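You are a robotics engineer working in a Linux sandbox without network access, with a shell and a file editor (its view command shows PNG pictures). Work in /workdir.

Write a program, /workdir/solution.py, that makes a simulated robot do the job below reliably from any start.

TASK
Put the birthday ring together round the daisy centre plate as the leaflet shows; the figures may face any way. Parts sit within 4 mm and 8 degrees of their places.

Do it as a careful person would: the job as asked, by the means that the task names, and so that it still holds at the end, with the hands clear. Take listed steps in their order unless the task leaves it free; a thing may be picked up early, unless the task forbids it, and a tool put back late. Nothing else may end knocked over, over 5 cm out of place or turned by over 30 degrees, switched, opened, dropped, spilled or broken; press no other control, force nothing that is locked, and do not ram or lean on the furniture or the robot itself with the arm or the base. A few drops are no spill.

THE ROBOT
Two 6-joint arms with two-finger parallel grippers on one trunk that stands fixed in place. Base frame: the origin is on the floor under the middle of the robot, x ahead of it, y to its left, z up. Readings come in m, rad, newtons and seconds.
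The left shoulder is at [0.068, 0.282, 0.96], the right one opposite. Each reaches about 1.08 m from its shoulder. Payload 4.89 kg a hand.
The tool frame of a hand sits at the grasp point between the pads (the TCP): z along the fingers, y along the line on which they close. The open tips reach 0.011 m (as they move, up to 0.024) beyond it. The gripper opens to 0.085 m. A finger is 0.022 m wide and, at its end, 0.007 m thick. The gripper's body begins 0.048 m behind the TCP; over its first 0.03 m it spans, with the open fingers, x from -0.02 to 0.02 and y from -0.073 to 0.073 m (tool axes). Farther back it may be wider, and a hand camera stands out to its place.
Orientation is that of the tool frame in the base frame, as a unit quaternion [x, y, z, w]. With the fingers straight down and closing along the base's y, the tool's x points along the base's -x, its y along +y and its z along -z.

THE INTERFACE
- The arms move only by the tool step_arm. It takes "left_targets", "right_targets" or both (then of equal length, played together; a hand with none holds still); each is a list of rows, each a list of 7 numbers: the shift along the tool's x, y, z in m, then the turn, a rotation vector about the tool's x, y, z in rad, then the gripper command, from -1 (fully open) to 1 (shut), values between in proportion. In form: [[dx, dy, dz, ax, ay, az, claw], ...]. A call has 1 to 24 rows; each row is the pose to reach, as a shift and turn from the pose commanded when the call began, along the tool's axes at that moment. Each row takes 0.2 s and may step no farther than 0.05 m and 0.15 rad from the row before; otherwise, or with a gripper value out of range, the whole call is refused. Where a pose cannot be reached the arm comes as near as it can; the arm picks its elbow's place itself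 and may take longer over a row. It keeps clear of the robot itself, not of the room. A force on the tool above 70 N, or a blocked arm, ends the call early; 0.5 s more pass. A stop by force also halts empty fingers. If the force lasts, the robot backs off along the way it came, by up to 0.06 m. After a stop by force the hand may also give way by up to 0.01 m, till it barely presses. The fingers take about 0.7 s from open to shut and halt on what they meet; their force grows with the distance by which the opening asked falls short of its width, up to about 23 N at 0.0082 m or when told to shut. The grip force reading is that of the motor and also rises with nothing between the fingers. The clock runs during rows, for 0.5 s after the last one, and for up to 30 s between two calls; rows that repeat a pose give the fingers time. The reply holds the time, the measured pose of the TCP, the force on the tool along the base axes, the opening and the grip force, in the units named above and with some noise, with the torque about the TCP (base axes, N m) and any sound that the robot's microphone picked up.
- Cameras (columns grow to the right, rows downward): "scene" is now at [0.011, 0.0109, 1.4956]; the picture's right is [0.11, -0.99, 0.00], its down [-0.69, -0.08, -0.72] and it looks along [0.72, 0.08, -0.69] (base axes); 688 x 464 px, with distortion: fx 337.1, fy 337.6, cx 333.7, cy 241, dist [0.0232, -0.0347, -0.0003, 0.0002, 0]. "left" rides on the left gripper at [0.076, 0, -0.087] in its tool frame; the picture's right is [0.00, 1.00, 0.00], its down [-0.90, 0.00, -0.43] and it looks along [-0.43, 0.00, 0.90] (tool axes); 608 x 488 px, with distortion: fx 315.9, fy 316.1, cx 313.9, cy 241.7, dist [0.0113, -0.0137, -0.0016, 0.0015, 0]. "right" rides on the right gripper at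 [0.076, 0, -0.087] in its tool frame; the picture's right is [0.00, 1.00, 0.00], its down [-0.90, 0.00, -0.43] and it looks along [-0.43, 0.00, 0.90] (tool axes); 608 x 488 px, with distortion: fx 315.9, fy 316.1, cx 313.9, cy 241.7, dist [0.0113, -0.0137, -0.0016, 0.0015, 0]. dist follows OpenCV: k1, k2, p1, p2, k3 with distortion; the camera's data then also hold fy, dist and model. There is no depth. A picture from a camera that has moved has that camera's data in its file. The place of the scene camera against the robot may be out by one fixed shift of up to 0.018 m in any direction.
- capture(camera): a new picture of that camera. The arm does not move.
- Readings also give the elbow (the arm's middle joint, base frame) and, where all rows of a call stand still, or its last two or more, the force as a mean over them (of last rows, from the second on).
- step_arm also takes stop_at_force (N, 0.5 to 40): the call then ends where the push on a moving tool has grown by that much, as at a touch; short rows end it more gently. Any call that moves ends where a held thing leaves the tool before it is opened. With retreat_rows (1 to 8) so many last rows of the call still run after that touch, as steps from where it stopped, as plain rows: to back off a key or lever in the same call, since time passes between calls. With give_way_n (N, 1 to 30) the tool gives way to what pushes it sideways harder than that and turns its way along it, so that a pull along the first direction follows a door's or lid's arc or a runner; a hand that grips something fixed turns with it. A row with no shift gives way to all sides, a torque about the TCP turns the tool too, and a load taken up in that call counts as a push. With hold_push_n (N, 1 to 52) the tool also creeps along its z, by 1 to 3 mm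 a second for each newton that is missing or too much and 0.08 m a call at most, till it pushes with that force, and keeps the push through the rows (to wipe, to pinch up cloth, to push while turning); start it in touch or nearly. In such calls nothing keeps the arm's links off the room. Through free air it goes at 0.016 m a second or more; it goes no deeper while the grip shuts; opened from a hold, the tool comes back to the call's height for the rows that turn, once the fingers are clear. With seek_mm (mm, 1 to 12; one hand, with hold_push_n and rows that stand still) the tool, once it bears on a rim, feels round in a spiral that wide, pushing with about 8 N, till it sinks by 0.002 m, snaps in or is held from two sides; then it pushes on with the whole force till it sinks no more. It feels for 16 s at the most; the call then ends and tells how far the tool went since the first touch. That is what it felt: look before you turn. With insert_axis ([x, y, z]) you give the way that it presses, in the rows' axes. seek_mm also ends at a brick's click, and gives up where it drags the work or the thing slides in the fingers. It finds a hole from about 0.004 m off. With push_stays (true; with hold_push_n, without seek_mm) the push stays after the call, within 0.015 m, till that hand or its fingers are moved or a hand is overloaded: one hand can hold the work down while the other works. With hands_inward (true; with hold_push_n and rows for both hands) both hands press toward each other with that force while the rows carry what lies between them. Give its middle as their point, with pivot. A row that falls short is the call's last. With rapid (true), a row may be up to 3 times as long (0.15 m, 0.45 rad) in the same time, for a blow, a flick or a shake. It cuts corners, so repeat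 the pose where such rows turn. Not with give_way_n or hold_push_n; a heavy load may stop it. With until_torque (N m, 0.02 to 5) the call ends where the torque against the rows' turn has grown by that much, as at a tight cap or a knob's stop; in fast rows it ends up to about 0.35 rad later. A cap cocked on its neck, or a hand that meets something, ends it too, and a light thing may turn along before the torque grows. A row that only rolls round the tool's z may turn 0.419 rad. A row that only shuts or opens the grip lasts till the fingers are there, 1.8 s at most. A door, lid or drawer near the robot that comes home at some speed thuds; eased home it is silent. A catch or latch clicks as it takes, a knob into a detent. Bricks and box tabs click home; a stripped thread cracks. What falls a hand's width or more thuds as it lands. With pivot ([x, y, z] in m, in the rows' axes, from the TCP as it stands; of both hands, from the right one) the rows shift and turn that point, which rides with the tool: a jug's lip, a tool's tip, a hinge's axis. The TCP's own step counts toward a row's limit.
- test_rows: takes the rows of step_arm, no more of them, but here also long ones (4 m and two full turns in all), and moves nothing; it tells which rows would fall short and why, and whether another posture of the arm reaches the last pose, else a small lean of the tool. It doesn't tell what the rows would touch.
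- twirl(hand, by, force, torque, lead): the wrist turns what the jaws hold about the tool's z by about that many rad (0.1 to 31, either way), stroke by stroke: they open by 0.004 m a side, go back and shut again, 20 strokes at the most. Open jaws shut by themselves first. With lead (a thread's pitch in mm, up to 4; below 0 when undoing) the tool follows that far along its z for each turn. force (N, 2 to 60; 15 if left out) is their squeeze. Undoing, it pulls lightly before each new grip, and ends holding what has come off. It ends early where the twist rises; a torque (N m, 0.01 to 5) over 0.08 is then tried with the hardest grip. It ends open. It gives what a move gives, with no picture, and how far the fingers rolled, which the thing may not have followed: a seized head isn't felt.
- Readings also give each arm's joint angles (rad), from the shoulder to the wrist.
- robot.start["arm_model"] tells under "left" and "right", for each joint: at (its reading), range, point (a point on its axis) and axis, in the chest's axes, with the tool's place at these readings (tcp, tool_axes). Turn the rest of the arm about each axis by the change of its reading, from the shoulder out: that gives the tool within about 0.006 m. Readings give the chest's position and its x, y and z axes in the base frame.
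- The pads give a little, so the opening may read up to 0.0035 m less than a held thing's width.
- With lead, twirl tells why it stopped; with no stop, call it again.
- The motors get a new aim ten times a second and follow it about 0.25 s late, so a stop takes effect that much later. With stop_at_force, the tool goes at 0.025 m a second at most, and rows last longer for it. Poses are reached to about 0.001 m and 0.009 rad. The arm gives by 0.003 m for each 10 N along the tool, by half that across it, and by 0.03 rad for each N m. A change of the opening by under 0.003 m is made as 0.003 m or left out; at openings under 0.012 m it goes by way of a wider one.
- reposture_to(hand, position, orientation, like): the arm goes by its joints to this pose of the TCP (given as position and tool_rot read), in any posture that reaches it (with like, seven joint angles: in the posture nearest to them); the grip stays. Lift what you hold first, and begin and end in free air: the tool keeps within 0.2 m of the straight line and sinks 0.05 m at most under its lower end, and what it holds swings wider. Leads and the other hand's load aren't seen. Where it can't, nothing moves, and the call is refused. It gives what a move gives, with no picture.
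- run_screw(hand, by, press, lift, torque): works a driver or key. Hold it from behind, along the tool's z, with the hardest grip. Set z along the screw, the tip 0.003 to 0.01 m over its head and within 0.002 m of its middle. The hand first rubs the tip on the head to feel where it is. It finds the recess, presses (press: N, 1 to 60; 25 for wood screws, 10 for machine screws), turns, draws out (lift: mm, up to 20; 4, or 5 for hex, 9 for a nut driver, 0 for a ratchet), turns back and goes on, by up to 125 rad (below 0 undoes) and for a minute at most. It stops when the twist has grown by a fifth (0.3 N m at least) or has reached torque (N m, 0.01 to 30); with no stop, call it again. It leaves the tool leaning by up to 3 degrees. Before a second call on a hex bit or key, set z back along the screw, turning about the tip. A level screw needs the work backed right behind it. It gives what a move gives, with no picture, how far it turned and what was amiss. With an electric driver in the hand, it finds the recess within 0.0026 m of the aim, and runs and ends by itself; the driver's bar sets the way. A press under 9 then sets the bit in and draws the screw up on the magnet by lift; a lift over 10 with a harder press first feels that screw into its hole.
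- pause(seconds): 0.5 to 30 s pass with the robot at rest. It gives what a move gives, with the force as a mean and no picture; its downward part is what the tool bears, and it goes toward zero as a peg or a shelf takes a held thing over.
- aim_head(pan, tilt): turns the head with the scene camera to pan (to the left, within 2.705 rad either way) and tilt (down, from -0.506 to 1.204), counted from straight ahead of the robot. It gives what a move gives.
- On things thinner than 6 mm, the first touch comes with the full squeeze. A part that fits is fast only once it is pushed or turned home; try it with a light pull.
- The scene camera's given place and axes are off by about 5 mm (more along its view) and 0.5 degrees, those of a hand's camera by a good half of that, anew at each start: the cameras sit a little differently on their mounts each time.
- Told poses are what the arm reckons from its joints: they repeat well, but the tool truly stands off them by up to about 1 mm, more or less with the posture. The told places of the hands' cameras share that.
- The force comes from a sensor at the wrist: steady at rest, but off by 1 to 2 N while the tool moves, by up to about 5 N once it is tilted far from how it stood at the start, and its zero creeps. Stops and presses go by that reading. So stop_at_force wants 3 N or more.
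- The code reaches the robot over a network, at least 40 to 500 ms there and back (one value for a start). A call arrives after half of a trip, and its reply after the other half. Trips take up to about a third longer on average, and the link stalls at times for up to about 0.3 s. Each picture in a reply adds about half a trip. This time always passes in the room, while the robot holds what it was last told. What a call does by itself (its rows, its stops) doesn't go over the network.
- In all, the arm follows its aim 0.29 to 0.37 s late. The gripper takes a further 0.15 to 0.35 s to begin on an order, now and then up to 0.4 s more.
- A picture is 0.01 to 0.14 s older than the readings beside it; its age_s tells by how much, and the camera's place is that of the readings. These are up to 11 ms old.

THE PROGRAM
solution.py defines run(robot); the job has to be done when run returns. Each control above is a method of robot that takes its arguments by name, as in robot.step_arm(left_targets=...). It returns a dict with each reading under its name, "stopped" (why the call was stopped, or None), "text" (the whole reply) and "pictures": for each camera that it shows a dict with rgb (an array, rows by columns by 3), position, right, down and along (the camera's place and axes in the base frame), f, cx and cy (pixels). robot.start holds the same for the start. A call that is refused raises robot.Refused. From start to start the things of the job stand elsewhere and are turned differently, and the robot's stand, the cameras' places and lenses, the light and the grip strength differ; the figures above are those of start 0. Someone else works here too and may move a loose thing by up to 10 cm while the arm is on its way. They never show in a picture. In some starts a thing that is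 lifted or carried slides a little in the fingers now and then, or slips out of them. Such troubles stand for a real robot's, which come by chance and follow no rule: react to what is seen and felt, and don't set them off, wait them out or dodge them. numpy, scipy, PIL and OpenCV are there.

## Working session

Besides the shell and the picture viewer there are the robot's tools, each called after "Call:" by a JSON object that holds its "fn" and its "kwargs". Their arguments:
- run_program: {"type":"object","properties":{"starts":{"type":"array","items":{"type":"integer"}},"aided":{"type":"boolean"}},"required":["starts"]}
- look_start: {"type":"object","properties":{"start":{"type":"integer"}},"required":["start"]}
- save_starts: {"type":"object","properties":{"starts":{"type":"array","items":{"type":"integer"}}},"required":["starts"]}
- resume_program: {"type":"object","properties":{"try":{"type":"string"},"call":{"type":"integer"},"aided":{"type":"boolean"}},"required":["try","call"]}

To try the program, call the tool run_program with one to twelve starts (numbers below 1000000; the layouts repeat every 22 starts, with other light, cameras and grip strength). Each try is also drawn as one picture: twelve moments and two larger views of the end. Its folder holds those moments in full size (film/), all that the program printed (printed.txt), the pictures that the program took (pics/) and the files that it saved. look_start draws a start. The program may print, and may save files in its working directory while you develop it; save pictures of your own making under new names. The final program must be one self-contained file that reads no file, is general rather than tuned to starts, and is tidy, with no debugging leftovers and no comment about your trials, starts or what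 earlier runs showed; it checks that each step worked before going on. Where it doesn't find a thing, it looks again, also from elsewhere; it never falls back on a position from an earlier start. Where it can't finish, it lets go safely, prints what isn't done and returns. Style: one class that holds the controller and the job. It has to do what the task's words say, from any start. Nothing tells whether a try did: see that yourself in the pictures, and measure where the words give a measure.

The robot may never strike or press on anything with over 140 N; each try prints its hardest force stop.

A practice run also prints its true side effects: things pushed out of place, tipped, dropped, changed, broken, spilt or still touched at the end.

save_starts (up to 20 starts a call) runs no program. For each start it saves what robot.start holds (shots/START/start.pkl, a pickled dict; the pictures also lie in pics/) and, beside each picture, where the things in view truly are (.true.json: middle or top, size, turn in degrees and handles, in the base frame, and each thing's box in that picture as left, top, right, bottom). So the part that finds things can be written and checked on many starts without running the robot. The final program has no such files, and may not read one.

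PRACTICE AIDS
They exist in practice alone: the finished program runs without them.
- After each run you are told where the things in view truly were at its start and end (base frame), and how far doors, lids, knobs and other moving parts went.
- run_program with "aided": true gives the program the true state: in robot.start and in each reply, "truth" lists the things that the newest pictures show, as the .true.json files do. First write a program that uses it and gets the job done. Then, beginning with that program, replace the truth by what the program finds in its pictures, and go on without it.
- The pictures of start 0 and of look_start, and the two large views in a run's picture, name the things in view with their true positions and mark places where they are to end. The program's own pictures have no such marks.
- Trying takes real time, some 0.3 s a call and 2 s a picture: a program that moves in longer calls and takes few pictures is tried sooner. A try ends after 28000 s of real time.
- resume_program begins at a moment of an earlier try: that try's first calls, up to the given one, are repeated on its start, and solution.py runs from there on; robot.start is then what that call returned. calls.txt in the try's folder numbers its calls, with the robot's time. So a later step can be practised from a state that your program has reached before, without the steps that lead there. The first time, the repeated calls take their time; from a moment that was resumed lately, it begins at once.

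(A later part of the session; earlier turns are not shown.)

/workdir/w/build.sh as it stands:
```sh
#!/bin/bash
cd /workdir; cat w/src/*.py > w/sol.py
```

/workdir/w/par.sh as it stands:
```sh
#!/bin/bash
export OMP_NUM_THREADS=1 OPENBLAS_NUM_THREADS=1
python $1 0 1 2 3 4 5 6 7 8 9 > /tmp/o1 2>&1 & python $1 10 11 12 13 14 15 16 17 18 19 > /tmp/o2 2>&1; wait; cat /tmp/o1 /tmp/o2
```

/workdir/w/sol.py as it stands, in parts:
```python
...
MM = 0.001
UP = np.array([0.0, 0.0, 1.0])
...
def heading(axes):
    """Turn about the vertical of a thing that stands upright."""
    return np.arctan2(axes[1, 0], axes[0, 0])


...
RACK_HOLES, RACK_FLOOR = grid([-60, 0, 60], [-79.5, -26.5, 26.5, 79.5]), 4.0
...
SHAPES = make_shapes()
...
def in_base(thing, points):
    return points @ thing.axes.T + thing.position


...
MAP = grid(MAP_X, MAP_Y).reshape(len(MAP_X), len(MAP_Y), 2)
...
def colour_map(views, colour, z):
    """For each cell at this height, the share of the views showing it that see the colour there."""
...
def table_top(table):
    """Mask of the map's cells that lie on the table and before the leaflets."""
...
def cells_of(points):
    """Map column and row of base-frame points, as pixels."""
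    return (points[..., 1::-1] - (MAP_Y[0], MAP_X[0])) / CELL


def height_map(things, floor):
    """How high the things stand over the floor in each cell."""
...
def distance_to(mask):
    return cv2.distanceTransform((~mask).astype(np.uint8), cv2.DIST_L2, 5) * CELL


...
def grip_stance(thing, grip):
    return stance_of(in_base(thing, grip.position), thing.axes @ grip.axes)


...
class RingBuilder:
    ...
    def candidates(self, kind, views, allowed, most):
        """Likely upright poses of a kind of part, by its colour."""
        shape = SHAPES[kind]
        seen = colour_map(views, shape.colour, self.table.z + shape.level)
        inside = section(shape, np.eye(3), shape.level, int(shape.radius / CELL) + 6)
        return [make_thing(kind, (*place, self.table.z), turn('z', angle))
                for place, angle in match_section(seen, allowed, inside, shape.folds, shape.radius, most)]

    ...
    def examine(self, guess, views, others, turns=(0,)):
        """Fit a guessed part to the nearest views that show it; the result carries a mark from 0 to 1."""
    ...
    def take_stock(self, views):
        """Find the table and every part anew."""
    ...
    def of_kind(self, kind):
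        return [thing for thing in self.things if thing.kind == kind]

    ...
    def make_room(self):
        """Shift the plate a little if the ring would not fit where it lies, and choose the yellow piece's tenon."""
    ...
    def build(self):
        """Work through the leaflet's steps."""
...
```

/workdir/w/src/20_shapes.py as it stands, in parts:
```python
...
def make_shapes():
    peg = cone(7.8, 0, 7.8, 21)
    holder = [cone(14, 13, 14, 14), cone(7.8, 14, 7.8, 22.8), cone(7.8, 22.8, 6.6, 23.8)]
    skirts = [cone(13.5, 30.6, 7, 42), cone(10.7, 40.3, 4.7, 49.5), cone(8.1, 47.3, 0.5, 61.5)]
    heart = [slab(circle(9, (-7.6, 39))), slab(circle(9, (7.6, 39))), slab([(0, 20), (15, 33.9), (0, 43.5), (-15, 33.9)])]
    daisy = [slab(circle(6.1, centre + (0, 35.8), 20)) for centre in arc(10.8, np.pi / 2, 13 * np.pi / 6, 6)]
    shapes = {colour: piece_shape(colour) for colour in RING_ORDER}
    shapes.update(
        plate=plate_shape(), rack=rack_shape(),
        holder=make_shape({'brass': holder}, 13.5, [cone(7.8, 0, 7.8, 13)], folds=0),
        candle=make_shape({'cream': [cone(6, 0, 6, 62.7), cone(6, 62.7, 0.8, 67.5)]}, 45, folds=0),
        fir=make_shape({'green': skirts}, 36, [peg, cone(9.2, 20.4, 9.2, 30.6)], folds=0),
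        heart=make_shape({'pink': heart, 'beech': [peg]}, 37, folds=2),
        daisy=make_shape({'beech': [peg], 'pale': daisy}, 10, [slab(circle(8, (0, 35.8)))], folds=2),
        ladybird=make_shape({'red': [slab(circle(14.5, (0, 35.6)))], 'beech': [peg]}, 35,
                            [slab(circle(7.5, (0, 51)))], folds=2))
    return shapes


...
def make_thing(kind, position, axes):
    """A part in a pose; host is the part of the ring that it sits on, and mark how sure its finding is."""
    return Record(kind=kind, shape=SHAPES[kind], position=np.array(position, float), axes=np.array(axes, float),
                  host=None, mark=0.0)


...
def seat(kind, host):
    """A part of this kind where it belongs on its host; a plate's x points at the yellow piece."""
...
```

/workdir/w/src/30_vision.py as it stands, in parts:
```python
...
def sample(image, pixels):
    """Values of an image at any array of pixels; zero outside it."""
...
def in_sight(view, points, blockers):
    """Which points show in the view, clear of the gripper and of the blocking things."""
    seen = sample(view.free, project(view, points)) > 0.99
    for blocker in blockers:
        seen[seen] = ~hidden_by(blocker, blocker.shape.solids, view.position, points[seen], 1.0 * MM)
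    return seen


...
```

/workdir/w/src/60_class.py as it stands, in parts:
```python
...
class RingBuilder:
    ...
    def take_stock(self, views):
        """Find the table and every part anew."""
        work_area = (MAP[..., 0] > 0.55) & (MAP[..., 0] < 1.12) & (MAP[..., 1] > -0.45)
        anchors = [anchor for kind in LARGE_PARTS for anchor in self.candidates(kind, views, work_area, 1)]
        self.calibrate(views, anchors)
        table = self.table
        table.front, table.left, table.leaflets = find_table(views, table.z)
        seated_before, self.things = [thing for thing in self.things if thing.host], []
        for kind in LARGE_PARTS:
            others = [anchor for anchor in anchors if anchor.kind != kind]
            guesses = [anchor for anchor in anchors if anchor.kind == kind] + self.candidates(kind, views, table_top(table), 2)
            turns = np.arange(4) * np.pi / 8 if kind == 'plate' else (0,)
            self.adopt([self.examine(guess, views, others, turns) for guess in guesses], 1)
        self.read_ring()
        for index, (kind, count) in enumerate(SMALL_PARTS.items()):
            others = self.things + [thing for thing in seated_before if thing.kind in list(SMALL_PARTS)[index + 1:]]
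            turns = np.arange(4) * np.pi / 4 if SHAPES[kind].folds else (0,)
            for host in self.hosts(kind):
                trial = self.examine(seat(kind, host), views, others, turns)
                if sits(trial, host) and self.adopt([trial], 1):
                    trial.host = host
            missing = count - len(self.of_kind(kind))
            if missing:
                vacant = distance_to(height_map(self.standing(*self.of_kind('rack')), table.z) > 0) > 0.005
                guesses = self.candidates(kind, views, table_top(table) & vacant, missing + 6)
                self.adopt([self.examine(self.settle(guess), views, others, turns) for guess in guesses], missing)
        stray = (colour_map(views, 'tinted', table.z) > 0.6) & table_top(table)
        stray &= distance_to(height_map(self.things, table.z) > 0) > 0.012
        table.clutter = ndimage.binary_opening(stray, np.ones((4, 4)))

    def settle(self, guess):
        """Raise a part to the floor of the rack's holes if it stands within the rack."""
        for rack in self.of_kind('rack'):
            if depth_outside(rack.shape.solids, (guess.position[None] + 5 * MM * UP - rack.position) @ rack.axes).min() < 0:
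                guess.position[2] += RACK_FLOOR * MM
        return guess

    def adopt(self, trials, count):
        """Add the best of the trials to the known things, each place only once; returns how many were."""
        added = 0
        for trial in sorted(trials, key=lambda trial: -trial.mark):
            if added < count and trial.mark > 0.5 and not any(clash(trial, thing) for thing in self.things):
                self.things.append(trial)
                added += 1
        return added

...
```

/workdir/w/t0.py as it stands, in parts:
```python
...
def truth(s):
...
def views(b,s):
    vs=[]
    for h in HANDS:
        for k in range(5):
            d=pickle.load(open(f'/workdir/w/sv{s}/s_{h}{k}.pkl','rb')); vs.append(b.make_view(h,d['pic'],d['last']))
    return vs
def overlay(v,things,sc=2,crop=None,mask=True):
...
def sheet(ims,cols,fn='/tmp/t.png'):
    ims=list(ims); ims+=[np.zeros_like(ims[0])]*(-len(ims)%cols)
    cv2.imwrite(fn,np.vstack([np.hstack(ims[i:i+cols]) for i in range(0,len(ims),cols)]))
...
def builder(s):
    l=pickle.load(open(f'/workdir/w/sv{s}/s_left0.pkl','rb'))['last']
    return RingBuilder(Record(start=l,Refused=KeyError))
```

```bash
cd /workdir/w/src; cat 70_job.py; cd ..; cat t0.py t8.py
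```

```text
    # --------------------------------------------------------------------------------- the ring

    def of_kind(self, kind):
        return [thing for thing in self.things if thing.kind == kind]

    def hosts(self, kind):
        """The parts of the ring, as far as it is built, that take a part of this kind."""
        if kind in RING_ORDER:
            return self.of_kind('plate')
        takers = {'holder': RING_ORDER, 'candle': ('holder',)}.get(kind) or (FIGURE_ON[kind],)
        return [thing for thing in self.things if thing.kind in takers and thing.host]

    def vacancies(self, kind):
        return [host for host in self.hosts(kind) if not any(thing.host is host for thing in self.of_kind(kind))]

    def loose(self):
        return [thing for thing in self.standing() if not thing.host and thing.kind not in ('plate', 'rack')]

    def read_ring(self):
        """Turn the plate's frame so that its x points at the yellow piece's place, and note the pieces that are in."""
        pieces = [thing for thing in self.things if thing.kind in RING_ORDER]
        for plate in self.of_kind('plate'):
            frames = [make_thing('plate', plate.position, plate.axes @ axes) for axes in turn('z', np.arange(4) * np.pi / 2)]
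            plate.axes = max(frames, key=lambda frame: sum(sits(piece, frame) for piece in pieces)).axes
            for piece in pieces:
                piece.host = plate if sits(piece, plate) else None

    def next_step(self):
        """The kinds of part in the leaflet's first step that is not done."""
        for kinds in (*PIECE_STEPS, ('holder',), *FIGURE_STEPS, ('candle',)):
            open_kinds = [kind for kind in kinds if sum(bool(t.host) for t in self.of_kind(kind)) < SMALL_PARTS.get(kind, 1)]
            if open_kinds:
                return open_kinds
        return []

    # --------------------------------------------------------------------------------- choosing

    def plan(self, thing, starts, goals, host=None, absent=()):
        """The cheapest hand and grip to carry the part, for each pair of a start and a goal."""
        if self.load:
            hands, grips = [self.load.hand], [grip_of(self.load)]
        else:
            hands, grips = HANDS, GRIPS[thing.kind]
        at_start = make_field(self.standing(thing, *absent), self.table)
        at_goal = make_field(self.standing(thing, host, *absent), self.table) if host else at_start
        costs = np.array([grip_costs(at_goal, hand, goals, grips) + [grip.cost for grip in grips]
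                          + (0 if self.load else grip_costs(at_start, hand, starts, grips)[:, None]) for hand in hands])
        costs = np.moveaxis(costs.reshape(len(hands), len(starts), len(goals), -1), 0, 2).reshape(len(starts), len(goals), -1)
        return [[Record(thing=thing, goal=goal, host=host, cost=row[best], hand=hands[best // len(grips)], grip=grips[best % len(grips)])
                 for goal, row, best in zip(goals, block, block.argmin(1))] for block in costs]

    def goals(self, kind, host):
        place = seat(kind, host)
        return [place] if kind in RING_ORDER else all_turns(kind, place.position)

    def direct(self, thing, host, absent=()):
        return cheapest(self.plan(thing, [thing], self.goals(thing.kind, host), host, absent)[0])

    def free_places(self, thing):
        """Lists of poses at free places on the table, away from the ring; the handiest place comes first."""
        taken = (height_map(self.standing(thing), self.table.z) > 0) | self.table.clutter
        for plate in self.of_kind('plate'):
            taken |= np.linalg.norm(MAP - plate.position[:2], axis=-1) < RING_OUTER * MM + 0.012
        room = distance_to(taken | ~table_top(self.table))
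        cells, spare = MAP[::4, ::4].reshape(-1, 2), room[::4, ::4].ravel()
        small = thing.shape.radius < 0.03
        costs = (np.linalg.norm(cells - (0.76, 0.05), axis=1) + 0.4 * np.linalg.norm(cells - thing.position[:2], axis=1)
                 - 5 * np.minimum(spare, 0.05 if small else 0.08))
        for cell in nearest_first(cells, np.where(spare > (0.028 if small else 0.04), costs, np.inf), 0.04 if small else 0.02, 30):
            poses = [pose for pose in all_turns(thing.kind, (*cell, self.table.z)) if footprint_room(room, pose) > 0.008]
            if poses:
                yield poses

    def detour(self, thing, host, absent=()):
        """The best move to a free place from which the part can go on to its host; without a host, any free place."""
        best = Record(cost=np.inf)
        for tried, poses in enumerate(self.free_places(thing)):
            moves = self.plan(thing, [thing], poses, None, absent)[0]
            if host and np.isfinite(cheapest(moves).cost):
                for move, onward in zip(moves, self.plan(thing, poses, self.goals(thing.kind, host), host, absent)):
                    move.cost = 2.5 + 0.3 * move.cost + cheapest(onward).cost
            best = cheapest([best, *moves])
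            if best.cost < 3 + 0.3 * tried:
                break
        return best

    def in_the_way(self, kind, host, thing):
        """Loose things that lie where the part is to go."""
        distance = distance_to(height_map([seat(kind, host)], self.table.z) > 0)
        return [other for other in self.loose() if other is not thing and footprint_room(distance, other) < 0.007]

    def choose_move(self, kinds):
        """The next move of the step: a part into the ring if that goes well, else one that prepares for it."""
        pairs = [(thing, host) for kind in kinds for host in self.vacancies(kind) for thing in self.loose() if thing.kind == kind]
        if not pairs:
            raise RuntimeError('not found: ' + ', '.join(self.unseen()))
        moves = [self.direct(thing, host) for thing, host in pairs if not self.in_the_way(thing.kind, host, thing)]
        places = {(move.thing.kind, id(move.host)) for move in moves}
        each = [cheapest([move for move in moves if (move.thing.kind, id(move.host)) == place]) for place in places]
        good = [move for move in each if move.cost < 4]
        if good:
            return max(good, key=lambda move: move.cost)
        for move in sorted(moves, key=lambda move: move.cost):
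            best = cheapest([move, self.detour(move.thing, move.host)])
            if np.isfinite(best.cost):
                return best
        for thing, host in pairs:
            place = seat(thing.kind, host).position
            near = sorted((other for other in self.loose() if other is not thing), key=lambda other: min(
                np.linalg.norm(other.position - point) for point in (thing.position, place)) - other.shape.radius)[:4]
            for blocker in self.in_the_way(thing.kind, host, thing) or self.hindering(thing, host, near):
                move = self.detour(blocker, None)
                if np.isfinite(move.cost):
                    return move
        raise RuntimeError('there is no way to reach the ' + ' or the '.join(kinds))

    def hindering(self, thing, host, near):
        """The fewest of the near things without which the part could be put in."""
        for group in [[other] for other in near] + [near]:
            if np.isfinite(self.direct(thing, host, group).cost) or np.isfinite(self.detour(thing, host, group).cost):
                return group
        return []

    def ring_cost(self, plate):
        """How awkward it is to put the four pieces round a plate in this pose."""
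        small = [thing for thing in self.loose() if thing.kind not in RING_ORDER]
        cost = 0
        for index, kinds in enumerate(PIECE_STEPS):
            later = [kind for step in PIECE_STEPS[index + 1:] for kind in step]
            for piece in [piece for kind in kinds for piece in self.of_kind(kind)]:
                absent = small + [thing for thing in self.things if thing.kind not in (*later, 'rack') and thing.shape.radius > 0.03]
                cost += min(self.direct(piece, plate, absent).cost, 12)
                cost += sum(6 if other.kind in later else other.kind in kinds for other in self.in_the_way(piece.kind, plate, piece))
        return cost

    def make_room(self):
        """Shift the plate a little if the ring would not fit where it lies, and choose the yellow piece's tenon."""
        for plate in self.of_kind('plate'):
            fixed = (height_map(self.of_kind('rack'), self.table.z) > 0) | self.table.clutter
            fixed |= ~table_top(self.table) & (MAP[..., 0] > self.table.front + 0.01)
            room = distance_to(fixed) - RING_OUTER * MM
            if sample(room, cells_of(plate.position[None]))[0] < 0.007:
                self.carry(self.plate_move(plate, room))
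            frames = [make_thing('plate', plate.position, plate.axes @ axes) for axes in turn('z', np.arange(4) * np.pi / 2)]
            plate.axes = min(frames, key=self.ring_cost).axes

    def plate_move(self, plate, room):
        """A short move of the plate to where the ring has room, or of a thing that hinders that."""
        places = plate.position + grid(np.arange(-0.04, 0.041, 0.004), np.arange(-0.04, 0.041, 0.004), [0])
        shifts, spare = np.linalg.norm(places - plate.position, axis=1), sample(room, cells_of(places))
        costs = np.where((spare > 0.009) & (shifts < 0.042), shifts - 1.5 * np.minimum(spare, 0.016), np.inf)
        for place in nearest_first(places, costs, 0.01, 8):
            goal = make_thing('plate', place, plate.axes)
            distance = distance_to(height_map([goal], self.table.z) > 0)
            blockers = [thing for thing in self.loose() if footprint_room(distance, thing) < 0.007]
            move = self.detour(blockers[0], None) if blockers else self.plan(plate, [plate], [goal])[0][0]
            if np.isfinite(move.cost):
                return move
        raise RuntimeError('there is no room for the ring')

    # --------------------------------------------------------------------------------- handling

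    def look_down(self, hand, thing, stance, opening):
        """Hold the open hand over the part in this stance and find the part in the picture."""
        for extra in (0.0, 0.05):
            lift = thing.position[2] + thing.shape.height + 0.035 + extra - stance[2] + finger_tip(opening)
            if extra:
                self.glide(hand, [raised(self.stance(hand), extra)])
            else:
                self.travel(hand, raised(stance, lift), opening)
            if self.confirm(thing, self.look(hand)):
                return
        raise RuntimeError(f'the {thing.kind} is not where it was')

    def pick(self, hand, thing, grip):
        self.look_down(hand, thing, grip_stance(thing, grip), grip.width + 2 * FINGER_GAP)
        stance = unwound(hand, grip_stance(thing, grip))
        top = in_base(thing, thing.shape.points)[:, 2].max()
        self.glide(hand, [raised(stance, top + 0.012 + finger_tip(grip.width) - stance[2])])
        if self.feel_down(hand, stance, 0.005) > 0.003:
            raise RuntimeError(f'the fingers met something at the {thing.kind}')
        self.set_opening(hand, 0)
        if not -0.004 < self.reading[hand + '_opening'] - grip.width < 0.003:
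            self.set_opening(hand, grip.width + 2 * FINGER_GAP)
            raise RuntimeError(f'the fingers did not close on the {thing.kind}')
        position, axes = self.pose(hand)
        held = grip.axes.T @ (grip.centre - grip.position)
        held[[0, 2]] = ((in_base(thing, grip.centre) - position) @ axes)[[0, 2]]
        thing.host = None
        self.load = Record(hand=hand, thing=thing, width=grip.width, position=held - grip.axes.T @ grip.centre, axes=grip.axes.T)

    def load_stance(self, goal):
        """The stance that brings the held part to the goal."""
        load = self.load
        stance = stance_of(goal.position, goal.axes @ load.axes.T)
        stance[:3] -= tool_axes(stance) @ load.position
        return unwound(load.hand, stance)

    def check_load(self, view):
        """See how the part really sits in the fingers."""
        load = self.load
        thing = make_thing(load.thing.kind, load.thing.position, load.thing.axes)
        share, _ = fit_edges(thing, [view], [], (0.0003, 0.0003, 0.0003, 0.002, 0.005, 0.005), None, view.tool_axes)
        load.position, load.axes = (thing.position - view.tool_position) @ view.tool_axes, view.tool_axes.T @ thing.axes
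        self.track_load()
        return share

    def follow_host(self, host, view):
        """Find the host in the view, and take it that the rest of the ring has moved with it."""
        position, axes = host.position, host.axes
        if not self.confirm(host, view):
            raise RuntimeError(f'the {host.kind} is not where it was')
        change = host.axes @ axes.T
        for thing in self.things:
            if thing is not host and (thing.host or thing.kind == 'plate'):
                thing.position, thing.axes = host.position + change @ (thing.position - position), change @ thing.axes

    def put(self, goal, host):
        hand, thing = self.load.hand, self.load.thing
        rim = host.position[2] + host.shape.height - goal.position[2] if host else 0.004
        for _ in range(3):
            self.travel(hand, raised(self.load_stance(goal), rim + 0.022))
            view = self.look(hand)
            self.check_load(view)
            if host:
                self.follow_host(host, view)
                place = seat(thing.kind, host)
                goal = place if thing.kind in RING_ORDER else make_thing(thing.kind, place.position, goal.axes)
            stance = self.load_stance(goal)
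            self.glide(hand, [raised(stance, rim + 0.005)])
            if self.feel_down(hand, raised(stance, -1.5 * MM), 0.002) < 4.5 * MM:
                break
        else:
            raise RuntimeError(f'the {thing.kind} does not go in')
        self.release(host)

    def release(self, host):
        """Let go, rise, and see that the part stays where it was put."""
        hand, thing, opening = self.load.hand, self.load.thing, self.load.width + 2 * FINGER_GAP
        self.load = None
        self.set_opening(hand, opening)
        thing.position[2] = seat(thing.kind, host).position[2] if host else self.table.z
        thing.axes = turn('z', heading(thing.axes))
        stance = self.stance(hand)
        self.glide(hand, [raised(stance, thing.position[2] + thing.shape.height + 0.035 - stance[2] + finger_tip(opening))])
        view = self.look(hand)
        if host:
            self.follow_host(host, view)
        if not self.confirm(thing, view) or host and not sits(thing, host):
            raise RuntimeError(f'the {thing.kind} did not stay where it was put')
        thing.host = host

    def carry(self, move):
        self.pick(move.hand, move.thing, move.grip)
        self.put(move.goal, move.host)

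    def set_down(self):
        """Put the held part on a free place."""
        move = self.detour(self.load.thing, None)
        if not np.isfinite(move.cost):
            raise RuntimeError(f'there is no free place for the {self.load.thing.kind}')
        self.put(move.goal, None)

    def build(self):
        """Work through the leaflet's steps."""
        if not any(thing.host for thing in self.things):
            self.make_room()
        for _ in range(60):
            kinds = self.next_step()
            if not kinds:
                return
            self.carry(self.choose_move(kinds))
        raise RuntimeError('the work makes no headway')

    def run(self):
        for _ in range(MOST_SETBACKS):
            try:
                if self.load:
                    self.set_down()
                self.survey()
                if not self.next_step():
                    break
                self.build()
            except (RuntimeError, self.robot.Refused) as trouble:
                print('Setback:', trouble)
        for hand in HANDS:
            self.travel(hand, np.array(PARK[hand], float))
        print('Not done: ' + ', '.join(self.next_step()) if self.next_step() else 'The ring is complete.')


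def run(robot):
    RingBuilder(robot).run()
import sys,pickle,json,time; sys.path.insert(0,'/workdir/w')
from sol import *
np.set_printoptions(precision=2,suppress=True,linewidth=170)
NAMES={'daisy centre plate':'plate','brass candle holder':'holder','cream candle':'candle'}
def short(n): return NAMES.get(n,n.split()[0])
def truth(s):
    out=[]
    for f in ('scene','left','right'):
        for t in json.load(open(f'/workdir/shots/{s}/pics/000_{f}.true.json'))['things']:
            k=short(t['name']); c=np.array(t['centre']); y=np.radians(t['yaw'])
            if k not in SHAPES: continue
            if k in RING_ORDER: c[:2]+=0.0095*np.array([np.cos(y),np.sin(y)])
            c[2]=t['foot_top_z'][0]
            if not any(o.kind==k and np.linalg.norm(o.position-c)<.005 for o in out): out.append(make_thing(k,c,turn('z',y)))
    return out
def views(b,s):
    vs=[]
    for h in HANDS:
        for k in range(5):
            d=pickle.load(open(f'/workdir/w/sv{s}/s_{h}{k}.pkl','rb')); vs.append(b.make_view(h,d['pic'],d['last']))
    return vs
def overlay(v,things,sc=2,crop=None,mask=True):
    im=v.rgb[...,::-1].astype(np.uint8).copy()
    if mask:
        e=cv2.morphologyEx(v.free.astype(np.uint8),cv2.MORPH_GRADIENT,np.ones((2,2),np.uint8))>0; im[e]=(255,255,0)
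    lo=np.zeros(2,int)
    if crop is not None:
        c,r=crop; lo=np.round(project(v,c)).astype(int)-r
        im=cv2.warpAffine(im,np.float32([[1,0,-lo[0]],[0,1,-lo[1]]]),(2*r,2*r))
    im=cv2.resize(im,None,fx=sc,fy=sc,interpolation=cv2.INTER_CUBIC)
    for t in things:
        sc_=scan_edges(t,v,[o for o in things if o is not t],3)
        if not len(sc_.points): continue
        off,ok=nearest_edges(sc_,0,1.5); ok&=abs(off)<0.9
        for p,o in zip(project(v,sc_.points),ok): cv2.circle(im,tuple(int(round(q*16)) for q in (p-lo+.5)*sc-.5),16,(255,0,0) if o else (255,0,255),-1,cv2.LINE_AA,4)
    return im
def sheet(ims,cols,fn='/tmp/t.png'):
    ims=list(ims); ims+=[np.zeros_like(ims[0])]*(-len(ims)%cols)
    cv2.imwrite(fn,np.vstack([np.hstack(ims[i:i+cols]) for i in range(0,len(ims),cols)]))
def err(t,tr):
    c=[o for o in tr if o.kind==t.kind]
    if not c: return None
    o=min(c,key=lambda o:np.linalg.norm(o.position-t.position)); f=max(t.shape.folds,1)
    return np.r_[(t.position-o.position)*1000, np.degrees(wrap(f*(heading(t.axes)-heading(o.axes)))/f)*(t.shape.folds>0)]
def old_world(s):
    b=RingBuilder(None); b.mount,b.table,an,nud=pickle.load(open(f'/workdir/w/cal{s}.pkl','rb')); b.calibrated=True
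    vs=views(b,s)
    for v,n in zip(vs,nud): v.nudge=n; b.aim(v)
    return b,vs,[make_thing(*a) for a in an]
def probes(shape):
    h=int(shape.radius/CELL)+2; m=section(shape,np.eye(3),shape.level,h)>0.99
    m=cv2.erode(m.astype(np.uint8),np.ones((3,3) if shape.radius>.02 else (1,1),np.uint8))>0
    ij=np.argwhere(m); return np.c_[(ij-h)*CELL,np.full(len(ij),shape.level)]
def view_of(b,f):
    d=pickle.load(open(f,'rb')); pic=d['pic']
    h=min(HANDS,key=lambda h:np.linalg.norm(np.array(d['last'][h+'_position'])-pic['position']))
    return b.make_view(h,pic,d['last'])

def builder(s):
    l=pickle.load(open(f'/workdir/w/sv{s}/s_left0.pkl','rb'))['last']
    return RingBuilder(Record(start=l,Refused=KeyError))
from t0 import *
for s in map(int,sys.argv[1:]):
    t0=time.time(); b=builder(s); vs=views(b,s); tr=truth(s); b.take_stock(vs)
    es=np.abs([e for e in (err(t,tr) for t in b.things) if e is not None])
    print(s,'%.0fs'%(time.time()-t0),'unseen',b.unseen(),'maxerr',es.max(0),' '.join('%s%d'%(t.kind[:2],t.mark*100) for t in b.things),flush=True)
    pickle.dump((b.table,[(t.kind,t.position,t.axes) for t in b.things]),open(f'st{s}.pkl','wb'))
```

```bash
cd /workdir/w; ./build.sh; cat > t9.py <<'E'
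from t0 import *
ims=[]
for s in map(int,sys.argv[1:]):
    b=builder(s); vs=views(b,s); tr=truth(s); b.take_stock(vs)
    d=[t for t in tr if t.kind=='daisy']
    if not d: print(s,'no truth'); continue
    d=d[0]; d.position[2]+=b.table.z-0.74
    others=[t for t in b.things if t.kind!='daisy']
    r=b.examine(d,vs,others,np.arange(4)*np.pi/4)
    cm=colour_map(vs,'beech',b.table.z+0.01)
    print(s,d.position*1000,'mark',r.mark,'beech',sample(cm,cells_of(d.position[None])))
    near=sorted([v for v in vs if in_sight(v,d.position[None]+.02*UP,[])[0]],key=lambda v:np.linalg.norm(v.position-d.position))[:6]
    row=[overlay(v,[],3,(d.position+.025*UP,36),False) for v in near]
    ims+=row+[np.zeros_like(row[0])]*(6-len(row))
sheet(ims,6)
E
python t9.py 0 1 8 10 11 12 15
```

```text
0 [ 883.   -117.    739.33] mark 0.7555205047318613 beech [0.47]
1 [ 831.   -289.    740.39] mark 0.8081761006289309 beech [0.37]
8 [ 771.   -283.    739.99] mark 0.815831987075929 beech [0.38]
10 [ 857.   -187.    740.07] mark 0.7236024844720497 beech [0.31]
11 [ 683.   -127.    738.93] mark 0.7701149425287356 beech [0.43]
12 [ 641.   -112.    739.59] mark 0.8068181818181818 beech [0.3]
15 [ 676.   -140.    740.57] mark 0.8221649484536082 beech [0.61]
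```

View /tmp/t.png

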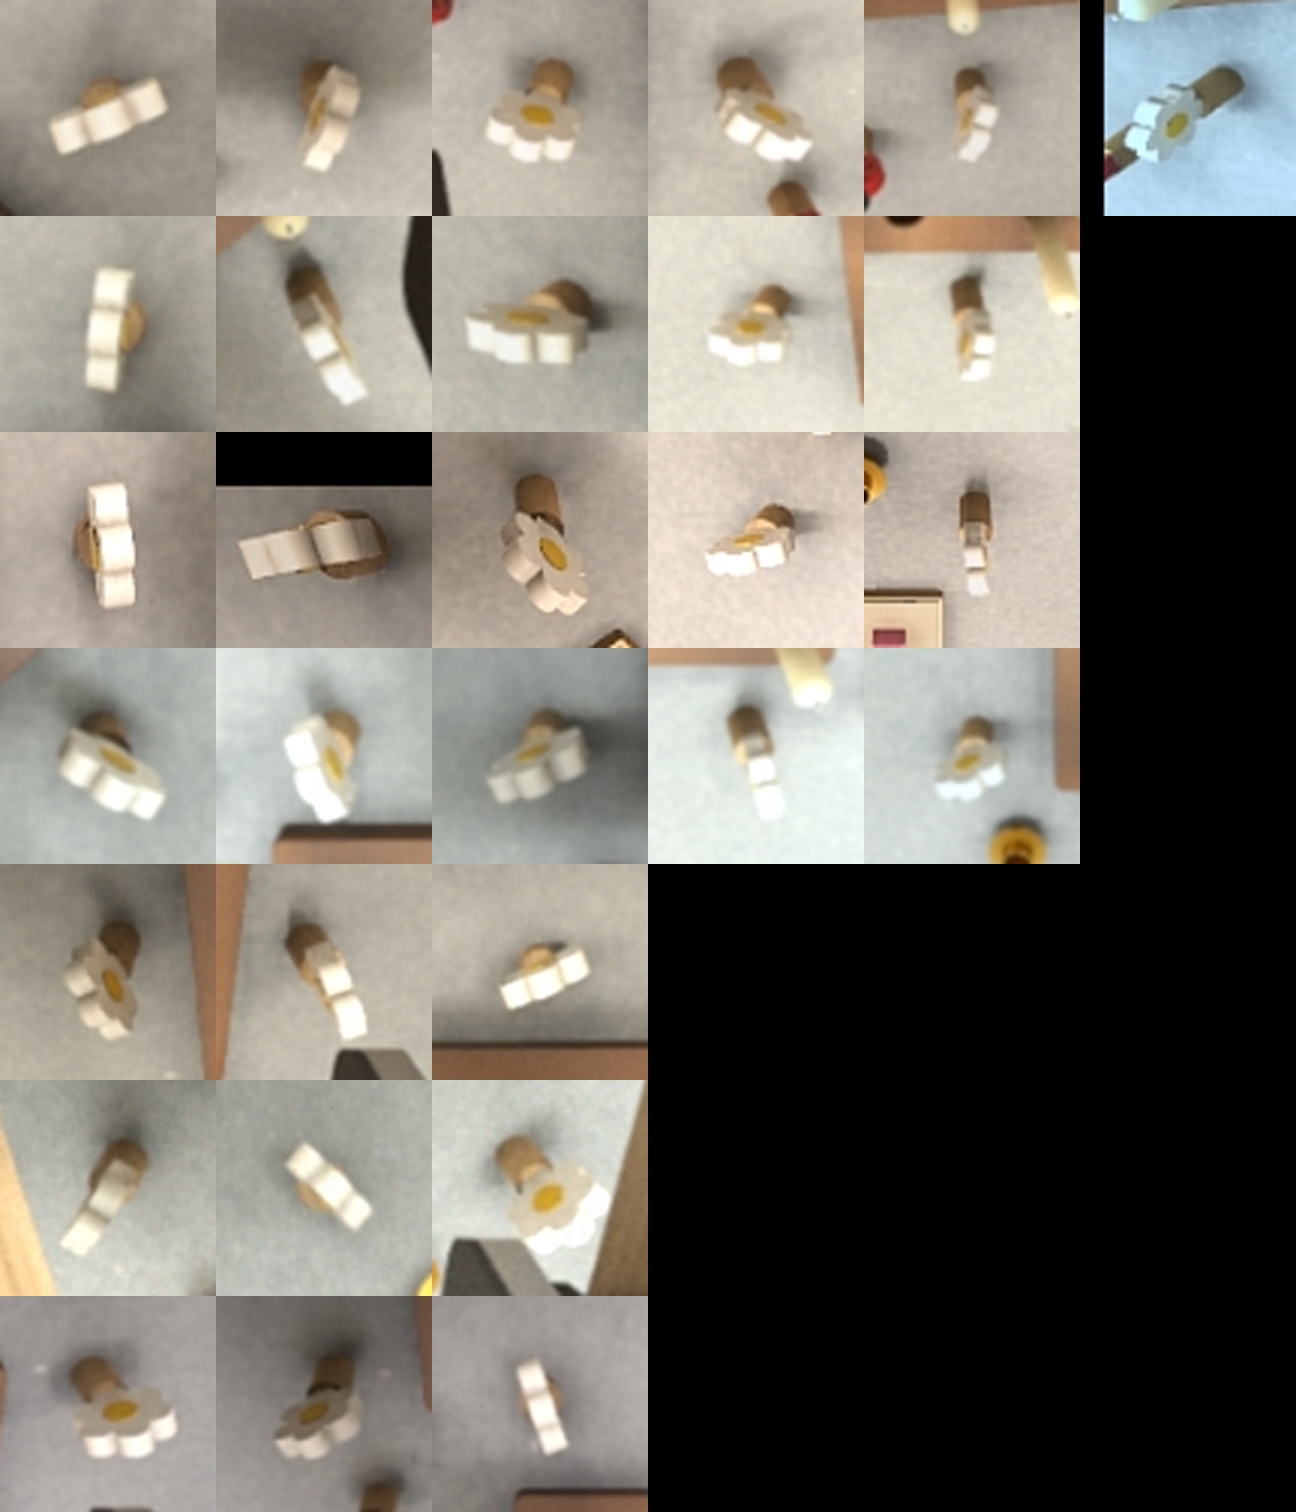

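```bash
cd /workdir/w; cat > t9.py <<'E'
from t0 import *
import sol
for s in map(int,sys.argv[1:]):
    b=builder(s); vs=views(b,s); tr=truth(s); b.take_stock(vs)
    pickle.dump((b.mount,[v.nudge for v in vs],b.table,[(t.kind,t.position,t.axes) for t in b.things]),open(f'stk{s}.pkl','wb'))
    d=[t for t in tr if t.kind=='daisy']
    if not d: print(s,'no truth'); continue
    d=d[0]
    others=[t for t in b.things if t.kind not in('daisy','candle')]
    rack=b.of_kind('rack')[0]
    vacant = distance_to(height_map([o for o in others if o is not rack], b.table.z) > 0) > 0.005
    inr=distance_to(height_map([rack],b.table.z)>0)<0.006
    holes=in_base(rack,np.c_[RACK_HOLES,np.zeros(12)]*MM)[:,:2]
    nh=np.linalg.norm(MAP[:,:,None]-holes,axis=-1).min(-1)<0.004
    out=[]
    for al in (vacant, vacant&(~inr|nh)):
      for lev in (0.010,0.006,0.003):
        SHAPES['daisy'].level=lev
        c=b.candidates('daisy',vs,table_top(b.table)&al,40)
        r=[i for i,t in enumerate(c) if np.linalg.norm((t.position-d.position)[:2])<.006]
        out.append((r[0] if r else None,len(c)))
    SHAPES['daisy'].level=.01
    print(s,out,flush=True)
E
./par.sh t9.py
```

```text
0 [(37, 40), (3, 40), (2, 40), (34, 40), (3, 40), (2, 40)]
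1 [(8, 40), (2, 40), (3, 40), (7, 40), (2, 40), (3, 40)]
2 [(0, 40), (0, 40), (0, 40), (0, 40), (0, 40), (0, 40)]
3 [(2, 40), (2, 40), (5, 40), (2, 40), (2, 40), (5, 40)]
4 [(2, 40), (2, 40), (2, 40), (2, 40), (2, 40), (2, 40)]
5 [(0, 40), (0, 40), (0, 40), (0, 40), (0, 40), (0, 40)]
6 [(0, 40), (0, 40), (0, 40), (0, 40), (0, 40), (0, 40)]
7 [(0, 40), (0, 40), (0, 40), (0, 40), (0, 40), (0, 40)]
8 [(None, 40), (12, 40), (8, 40), (32, 40), (12, 40), (8, 40)]
9 [(1, 40), (0, 40), (0, 40), (1, 40), (0, 40), (0, 40)]
10 [(38, 40), (4, 40), (2, 40), (23, 40), (4, 40), (2, 40)]
11 [(None, 40), (13, 40), (2, 40), (None, 40), (12, 40), (2, 40)]
12 [(None, 40), (11, 40), (3, 40), (None, 40), (11, 40), (3, 40)]
13 [(2, 40), (1, 40), (0, 40), (1, 40), (1, 40), (0, 40)]
14 [(0, 40), (0, 40), (0, 40), (0, 40), (0, 40), (0, 40)]
15 [(None, 40), (15, 40), (4, 40), (None, 40), (15, 40), (4, 40)]
16 [(2, 40), (0, 40), (0, 40), (2, 40), (0, 40), (0, 40)]
17 [(2, 40), (0, 40), (0, 40), (2, 40), (0, 40), (0, 40)]
18 [(1, 40), (0, 40), (0, 40), (1, 40), (0, 40), (0, 40)]
19 [(0, 40), (0, 40), (0, 40), (0, 40), (0, 40), (0, 40)]
```

```bash
cd /workdir/w; python - <<'E'
import re
def sub(f,a,b):
    s=open('src/'+f).read(); assert s.count(a)==1,(f,a,s.count(a)); open('src/'+f,'w').write(s.replace(a,b))
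sub('20_shapes.py',"'pale': daisy}, 10,","'pale': daisy}, 3.5,")
sub('60_class.py',"""                guesses = self.candidates(kind, views, table_top(table) & vacant, missing + 6)
                self.adopt([self.examine(self.settle(guess), views, others, turns) for guess in guesses], missing)
""","""                trials = []
                for guess in self.candidates(kind, views, table_top(table) & vacant, missing + 14):
                    trials.append(self.examine(self.settle(guess), views, others, turns))
                    if len(trials) > missing + 1 and sum(trial.mark > 0.68 for trial in trials) >= missing:
                        break
                self.adopt(trials, missing)
""")
sub('60_class.py',"trial.mark > 0.5 and","trial.mark > 0.56 and")
E
cat > ed.py <<'E'
def sub(f,a,b):
    import glob
    f,=glob.glob('/workdir/w/src/'+f+'*')
    s=open(f).read(); assert s.count(a)==1,(f,a,s.count(a)); open(f,'w').write(s.replace(a,b))
E
./build.sh; ./par.sh t8.py
```

```text
0 12s unseen [] maxerr [1.06 0.65 1.44 1.15] ra92 ye93 or95 bl93 gr93 pl90 ho87 ho83 ho81 ho65 fi76 he84 la79 da76 ca93 ca87 ca82 ca80
1 12s unseen [] maxerr [1.23 1.08 1.29 0.89] ra90 ye89 or94 bl93 gr93 pl86 ho85 ho85 ho84 ho82 fi75 he88 la71 da80 ca84 ca78 ca76 ca75
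2 12s unseen [] maxerr [0.82 0.69 1.03 1.75] ra90 ye95 or95 bl93 gr95 pl89 ho88 ho87 ho87 ho84 fi80 he86 la88 da83 ca90 ca83 ca83 ca79
3 10s unseen [] maxerr [0.97 1.12 0.82 0.45] ra94 ye89 or96 bl95 gr92 pl86 ho85 ho83 ho82 ho81 fi76 he91 la77 da78 ca89 ca76 ca75 ca75
4 13s unseen [] maxerr [1.7  0.75 0.43 0.52] ra89 ye95 or96 bl90 gr92 pl88 ho84 ho84 ho82 ho80 fi72 he77 la78 da74 ca84 ca77 ca76 ca73
5 11s unseen [] maxerr [1.08 1.36 1.17 0.52] ra93 ye92 or95 bl93 gr95 pl91 ho85 ho83 ho83 ho71 fi78 he75 la82 da77 ca72 ca69 ca67 ca67
6 12s unseen [] maxerr [0.96 0.79 1.13 0.49] ra92 ye95 or96 bl95 gr93 pl90 ho89 ho87 ho86 ho85 fi85 he89 la82 da83 ca87 ca81 ca78 ca77
7 11s unseen [] maxerr [1.26 1.28 1.78 0.77] ra88 ye90 or94 bl93 gr92 pl88 ho85 ho85 ho84 ho81 fi79 he84 la77 da78 ca90 ca82 ca82 ca81
8 12s unseen [] maxerr [0.66 0.88 0.53 0.54] ra86 ye95 or97 bl95 gr95 pl92 ho89 ho88 ho87 ho83 fi82 he89 la84 da81 ca91 ca86 ca84 ca79
9 11s unseen [] maxerr [0.58 0.67 1.07 0.64] ra90 ye95 or96 bl95 gr92 pl90 ho86 ho84 ho84 ho83 fi87 he88 la80 da80 ca90 ca84 ca82 ca79
10 12s unseen [] maxerr [0.93 0.66 1.33 1.06] ra84 ye95 or97 bl93 gr95 pl88 ho86 ho82 ho82 ho80 fi74 he90 la76 da72 ca87 ca84 ca78 ca77
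11 12s unseen [] maxerr [0.62 0.97 1.53 0.86] ra90 ye91 or94 bl94 gr95 pl90 ho90 ho85 ho84 ho83 fi88 he90 la86 da77 ca87 ca84 ca84 ca78
12 12s unseen [] maxerr [1.06 1.04 1.19 1.23] ra91 ye93 or95 bl96 gr93 pl90 ho83 ho82 ho80 ho80 fi76 he88 la82 da80 ca86 ca84 ca75 ca73
13 10s unseen [] maxerr [0.79 0.96 1.14 1.34] ra90 ye90 or95 bl92 gr94 pl86 ho87 ho81 ho78 ho77 fi89 he91 la78 da75 ca82 ca79 ca75 ca68
14 13s unseen [] maxerr [0.86 1.14 1.06 1.11] ra92 ye95 or95 bl96 gr93 pl91 ho90 ho89 ho85 ho76 fi87 he81 la82 da81 ca92 ca83 ca82 ca81
15 11s unseen [] maxerr [1.01 0.98 1.67 1.05] ra84 ye93 or95 bl93 gr94 pl89 ho88 ho87 ho86 ho84 fi73 he91 la76 da81 ca90 ca87 ca84 ca83
16 12s unseen [] maxerr [0.98 1.36 2.5  0.66] ra90 ye94 or95 bl94 gr93 pl89 ho83 ho82 ho82 ho76 fi85 he89 la78 da73 ca84 ca77 ca75 ca70
17 12s unseen [] maxerr [1.41 1.16 1.47 0.74] ra94 ye91 or95 bl89 gr95 pl92 ho91 ho88 ho87 ho84 fi86 he89 la87 da82 ca87 ca85 ca83 ca82
18 11s unseen [] maxerr [1.35 2.04 1.15 0.65] ra91 ye93 or93 bl93 gr92 pl91 ho88 ho86 ho85 ho84 fi79 he91 la73 da77 ca81 ca72 ca69 ca69
19 12s unseen [] maxerr [0.75 1.25 1.67 0.58] ra88 ye92 or95 bl92 gr95 pl89 ho86 ho86 ho86 ho79 fi72 he87 la73 da82 ca88 ca82 ca77 ca77
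```

```bash
cd /workdir/w; cat > t10.py <<'E'
from t0 import *
class Sim(RingBuilder):
    def carry(self,m):
        st=grip_stance(m.thing,m.grip); en=grip_stance(m.goal,m.grip)
        self.log.append('%s%s:%s%.1f(%d)'%(m.thing.kind[:3],'' if m.host else '>>',m.hand[0],m.cost,np.degrees(st[4])))
        m.thing.position,m.thing.axes,m.thing.host=m.goal.position.copy(),m.goal.axes.copy(),m.host
def load(s):
    l=pickle.load(open(f'/workdir/w/sv{s}/s_left0.pkl','rb'))['last']
    b=Sim(Record(start=l,Refused=KeyError)); b.table,th=pickle.load(open(f'st{s}.pkl','rb')); b.things=[make_thing(*t) for t in th]; b.log=[]
    return b
if __name__=='__main__':
  for s in map(int,sys.argv[1:]):
    t0=time.time(); b=load(s)
    try: b.build()
    except RuntimeError as e: b.log.append('ERR '+str(e))
    print(s,'%.0fs'%(time.time()-t0),' '.join(b.log),flush=True)
E
timeout 550 ./par.sh t10.py
```

```text
0 14s yel:l2.1(8) gre:l0.4(-8) ora:l3.7(15) blu>>:l5.6(-15) blu:l2.8(22) hol:l1.6(15) hol:l0.1(0) hol:l0.0(0) hol>>:r2.5(0) hol:l0.0(0) dai:r0.3(7) hea:l0.0(0) lad:r2.5(22) fir:l0.8(14) can:l1.7(22) can:l0.2(8) can:l1.6(22) can:r0.8(15)
1 9s gre:l1.8(-8) hol>>:r0.1(0) yel:l0.9(15) ora:l2.6(15) blu:l0.9(-15) hol:l0.1(0) hol:l0.4(8) hol:r0.3(7) hol:l1.7(21) hea:l0.3(8) dai:r0.2(0) lad:l0.0(0) fir:l0.0(0) can:l0.8(15) can:r0.8(15) can:r0.0(0) can:r0.0(0)
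2 13s yel:l1.9(15) gre:l0.9(15) ora:l1.1(-15) blu:l0.4(8) hol:l0.0(0) hol:l0.1(0) hol:r0.2(8) hol:r0.2(0) dai:r0.8(15) hea>>:r4.5(22) hea:l0.0(0) fir:r1.6(22) lad>>:r4.7(40) lad:l0.0(0) can:r0.2(8) can:r0.2(8) can:r0.0(0) can:r0.0(0)
3 9s yel:l1.1(-15) gre:l0.2(0) ora:l1.9(15) blu:l0.5(-8) hol:l0.1(0) hol:r0.1(0) hol:l1.7(15) hol:r2.9(28) hea:r0.3(8) dai:r0.0(0) lad:l0.3(8) fir:l0.2(8) can:l0.2(8) can:r0.2(8) can:r0.0(0) can:r0.0(0)
4 14s yel:l1.4(8) gre:l0.4(8) blu:l1.0(-15) ora>>:l5.3(-29) ora:l0.8(8) hol:l0.8(15) hol:l0.2(8) hol:r3.0(29) hol:r3.9(29) dai:r3.0(22) hea:l0.1(0) fir:r0.8(14) lad>>:r4.7(21) lad:l0.2(8) can:l0.8(14) can:l0.2(8) can:l0.3(8) can:r0.2(8)
5 37s yel:l1.9(8) gre:l0.5(8) blu:l0.9(15) ERR there is no way to reach the orange
6 12s yel:l1.6(8) gre:l0.4(8) blu:l0.5(8) ora>>:l4.0(22) ora:l0.2(-8) hol:l0.8(14) hol:l0.1(0) hol:l0.0(0) hol:r0.0(0) dai:l2.9(29) hea:l1.2(15) lad:l0.2(0) fir>>:l3.9(34) fir:r0.0(0) can:l0.8(14) can:l1.0(14) can:r0.0(0) can:r0.0(0)
7 9s gre:l1.8(14) yel:l0.4(8) blu:l1.7(0) ora:l0.3(0) hol:l0.8(15) hol:l2.2(22) hol:r0.8(14) hol:r1.2(14) hea:l3.5(29) dai>>:l4.3(22) dai:l0.0(0) fir:r1.2(15) lad:l0.1(0) can:l0.8(15) can:l0.8(15) can:r0.8(14) can:r0.2(7)
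8 53s yel:l1.7(8) gre:l0.7(8) blu>>:l2.8(-8) blu:l0.2(8) ERR there is no way to reach the orange
9 14s gre:l0.2(0) yel>>:l5.6(41) yel:l0.9(0) ora:l3.6(14) blu:l1.2(-14) hol:l0.1(0) hol:r0.1(0) hol:l0.2(8) hol:r3.7(29) hea:r0.1(0) dai:r0.0(0) lad:l3.8(29) fir:r1.1(14) can:l0.8(14) can:r0.2(8) can:r0.0(0) can:r0.0(0)
10 10s gre:l0.4(8) yel:l0.4(8) blu:l0.5(8) ora:l0.4(8) hol:l0.0(0) hol:l0.1(0) hol:l1.6(22) hol:r0.2(8) dai:r3.7(28) hea>>:r4.0(15) hea:l0.0(0) lad:l0.1(0) fir:r0.0(0) can:l0.2(8) can:l0.3(8) can:r0.0(0) can:r0.0(0)
11 9s pla>>:l0.1(0) yel:l1.9(0) hea>>:l0.0(0) gre:l0.3(0) ora:l3.2(8) blu:l0.4(-8) hol:l0.7(8) hol:l0.1(0) hol:r0.2(8) hol>>:r2.6(8) hol:l0.0(0) dai:l0.3(8) hea:l0.0(0) lad:l3.5(29) fir:r2.7(22) can:l0.8(15) can:l0.8(15) can:r0.8(15) can:r0.2(7)
12 11s yel:l0.5(-8) gre>>:l3.1(-8) gre:l0.5(8) ora:l2.1(15) blu:l1.8(15) hol:l0.8(15) hol:l0.3(7) hol:l0.0(0) hol:r0.2(8) dai:l0.2(0) hea>>:r4.8(29) hea:l0.2(0) fir:l0.9(15) lad:l0.1(0) can:l0.8(14) can:l1.6(22) can:r1.7(22) can:r0.2(8)
13 12s gre:l0.7(0) yel:l0.4(-8) ora:l0.6(0) blu:l0.4(8) hol:l0.1(0) hol:l0.1(0) hol:l0.2(8) hol:l0.8(14) hea:l0.1(0) dai>>:l3.7(29) dai:l0.0(0) lad:l0.7(8) fir>>:r4.4(-35) fir:l0.0(0) can:l1.9(21) can:r1.7(21) can:r0.7(8) can:r0.2(8)
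14 13s gre:l0.5(8) yel:l0.4(8) blu:l0.4(-8) hol>>:l0.7(7) ora>>:l3.8(15) ora:l0.6(0) hol:l0.3(8) hol:l0.1(0) hol:l0.0(0) hol:l0.2(8) hea:r0.1(0) dai>>:r4.6(22) dai:l0.0(0) fir:r2.9(29) lad>>:r3.5(29) lad:l0.0(0) can:l1.1(15) can:l2.2(22) can:r0.8(14) can:r0.2(7)
15 12s yel:l2.5(8) gre:l0.3(0) blu:l0.2(0) ora>>:l5.3(22) ora:l1.7(8) hol:l0.7(8) hol:l0.1(0) hol:l0.0(0) hol:l0.0(0) hea:l2.9(22) dai:l0.3(8) lad:l0.3(8) fir:l0.2(8) can:l0.8(15) can:l0.2(7) can:l0.8(15) can:r0.8(14)
16 8s yel:l1.0(15) gre:l0.4(8) ora:l1.2(0) blu:l0.5(8) hol:l0.4(8) hol:l0.8(15) hol:r0.3(8) hol:r1.7(22) hea:l2.4(22) dai:l0.8(0) fir:r0.2(7) lad:l0.0(0) can:l0.8(14) can:l1.7(21) can:r0.2(8) can:r0.0(0)
17 10s yel:l1.9(-15) gre:l0.4(8) blu:l1.4(8) ora:l0.3(8) hol:r0.0(0) hol:l0.0(0) hol:l0.2(8) hol:r0.9(14) dai:r2.1(8) hea>>:r3.9(8) hea:l0.0(0) fir:r0.8(15) lad:l0.7(8) can:r0.2(8) can:r0.0(0) can:r0.0(0) can:r0.0(0)
18 33s gre:l2.4(0) yel:l0.6(8) ora:l1.6(8) blu>>:l9.2(-15) blu:l6.4(35) hol:l2.9(29) hol:l0.8(14) hol:l0.2(8) hol:l0.1(0) hea:l0.0(0) dai:l0.0(0) fir:l2.1(22) lad:l1.7(22) can:l3.0(29) can:l3.6(29) can:r1.7(21) can:r0.8(14)
19 11s pla>>:l0.0(0) gre:l1.3(8) yel:l0.6(-8) ora:l1.3(8) hol>>:r0.1(0) blu:l1.1(0) hol:l0.1(0) hol:l0.2(0) hol:l0.8(14) hol:l1.7(22) dai:l0.8(14) hea:r0.5(8) fir:r0.0(0) lad>>:r4.1(-8) lad:l0.2(7) can:l0.0(0) can:l0.0(0) can:l0.0(0) can:r0.0(0)
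```

```bash
cd /workdir/w; cat > t11.py <<'E'
from t10 import *
COL={'yellow':(0,220,240),'orange':(0,130,255),'blue':(220,90,30),'green':(40,160,40),'plate':(150,200,220),'rack':(60,90,140),'holder':(0,170,200),'candle':(200,250,255),'fir':(20,90,20),'heart':(180,130,255),'daisy':(255,255,255),'ladybird':(0,0,220)}
def draw(b,extra=(),sc=1.6):
    im=np.full(MAP.shape[:2]+(3,),60,np.uint8); im[table_top(b.table)]=150; im[b.table.clutter]=(200,0,200)
    for t in sorted(b.things,key=lambda t:-t.shape.radius): im[height_map([t],b.table.z)>0]=COL[t.kind]
    for t in extra:
        m=(height_map([t],b.table.z)>0).astype(np.uint8); im[cv2.morphologyEx(m,cv2.MORPH_GRADIENT,np.ones((2,2),np.uint8))>0]=COL[t.kind]
    for x in np.arange(.6,1.2,.1): im[int((x-.48)/CELL),::5]=0
    for y in np.arange(-.6,.7,.1): im[::5,int((y+.62)/CELL)]=0
    return cv2.resize(im[::-1,::-1][40:350,50:620],None,fx=sc,fy=sc,interpolation=cv2.INTER_NEAREST)
if __name__=='__main__':
  ims=[]
  for s in map(int,sys.argv[1:]):
    b=load(s); b.make_room(); p=b.of_kind('plate')[0]
    ims.append(draw(b,[seat(k,p) for k in RING_ORDER]))
    print(s,[(t.kind,np.round(t.position[:2],3),round(np.degrees(heading(t.axes)))) for t in b.things if t.shape.radius>.03],b.table.front,b.table.left,[(l.position,heading(l.axes)) for l in b.table.leaflets])
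  sheet(ims,1)
E
python t11.py 5 8 18
```

```text
5 [('rack', array([ 0.85, -0.15]), 0), ('yellow', array([0.73, 0.37]), 3), ('orange', array([1.04, 0.33]), -4), ('blue', array([0.8 , 0.37]), 179), ('green', array([0.91, 0.34]), 0), ('plate', array([0.89, 0.15]), -91)] 0.6480000000000001 0.498000000000001 [(array([1.1 , 0.05, 0.74]), np.float64(-0.049999999999999704)), (array([ 1.11, -0.54,  0.74]), np.float64(3.3306690738754696e-16))]
8 [('rack', array([ 0.83, -0.06]), 7), ('yellow', array([0.68, 0.28]), 4), ('orange', array([1.01, 0.39]), 15), ('blue', array([0.77, 0.34]), 0), ('green', array([0.87, 0.38]), -6), ('plate', array([0.93, 0.18]), -92)] 0.5980000000000001 0.500000000000001 [(array([1.06, 0.05, 0.74]), np.float64(-0.07499999999999972)), (array([ 1.05, -0.53,  0.74]), np.float64(3.3306690738754696e-16))]
18 [('rack', array([ 0.84, -0.19]), 9), ('yellow', array([0.68, 0.35]), 2), ('orange', array([0.98, 0.33]), -33), ('blue', array([0.77, 0.37]), 2), ('green', array([0.86, 0.34]), 0), ('plate', array([0.92, 0.11]), 174)] 0.5980000000000001 0.500000000000001 [(array([1.07, 0.02, 0.74]), np.float64(0.012500000000000346)), (array([ 1.05, -0.54,  0.74]), np.float64(3.3306690738754696e-16))]
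```

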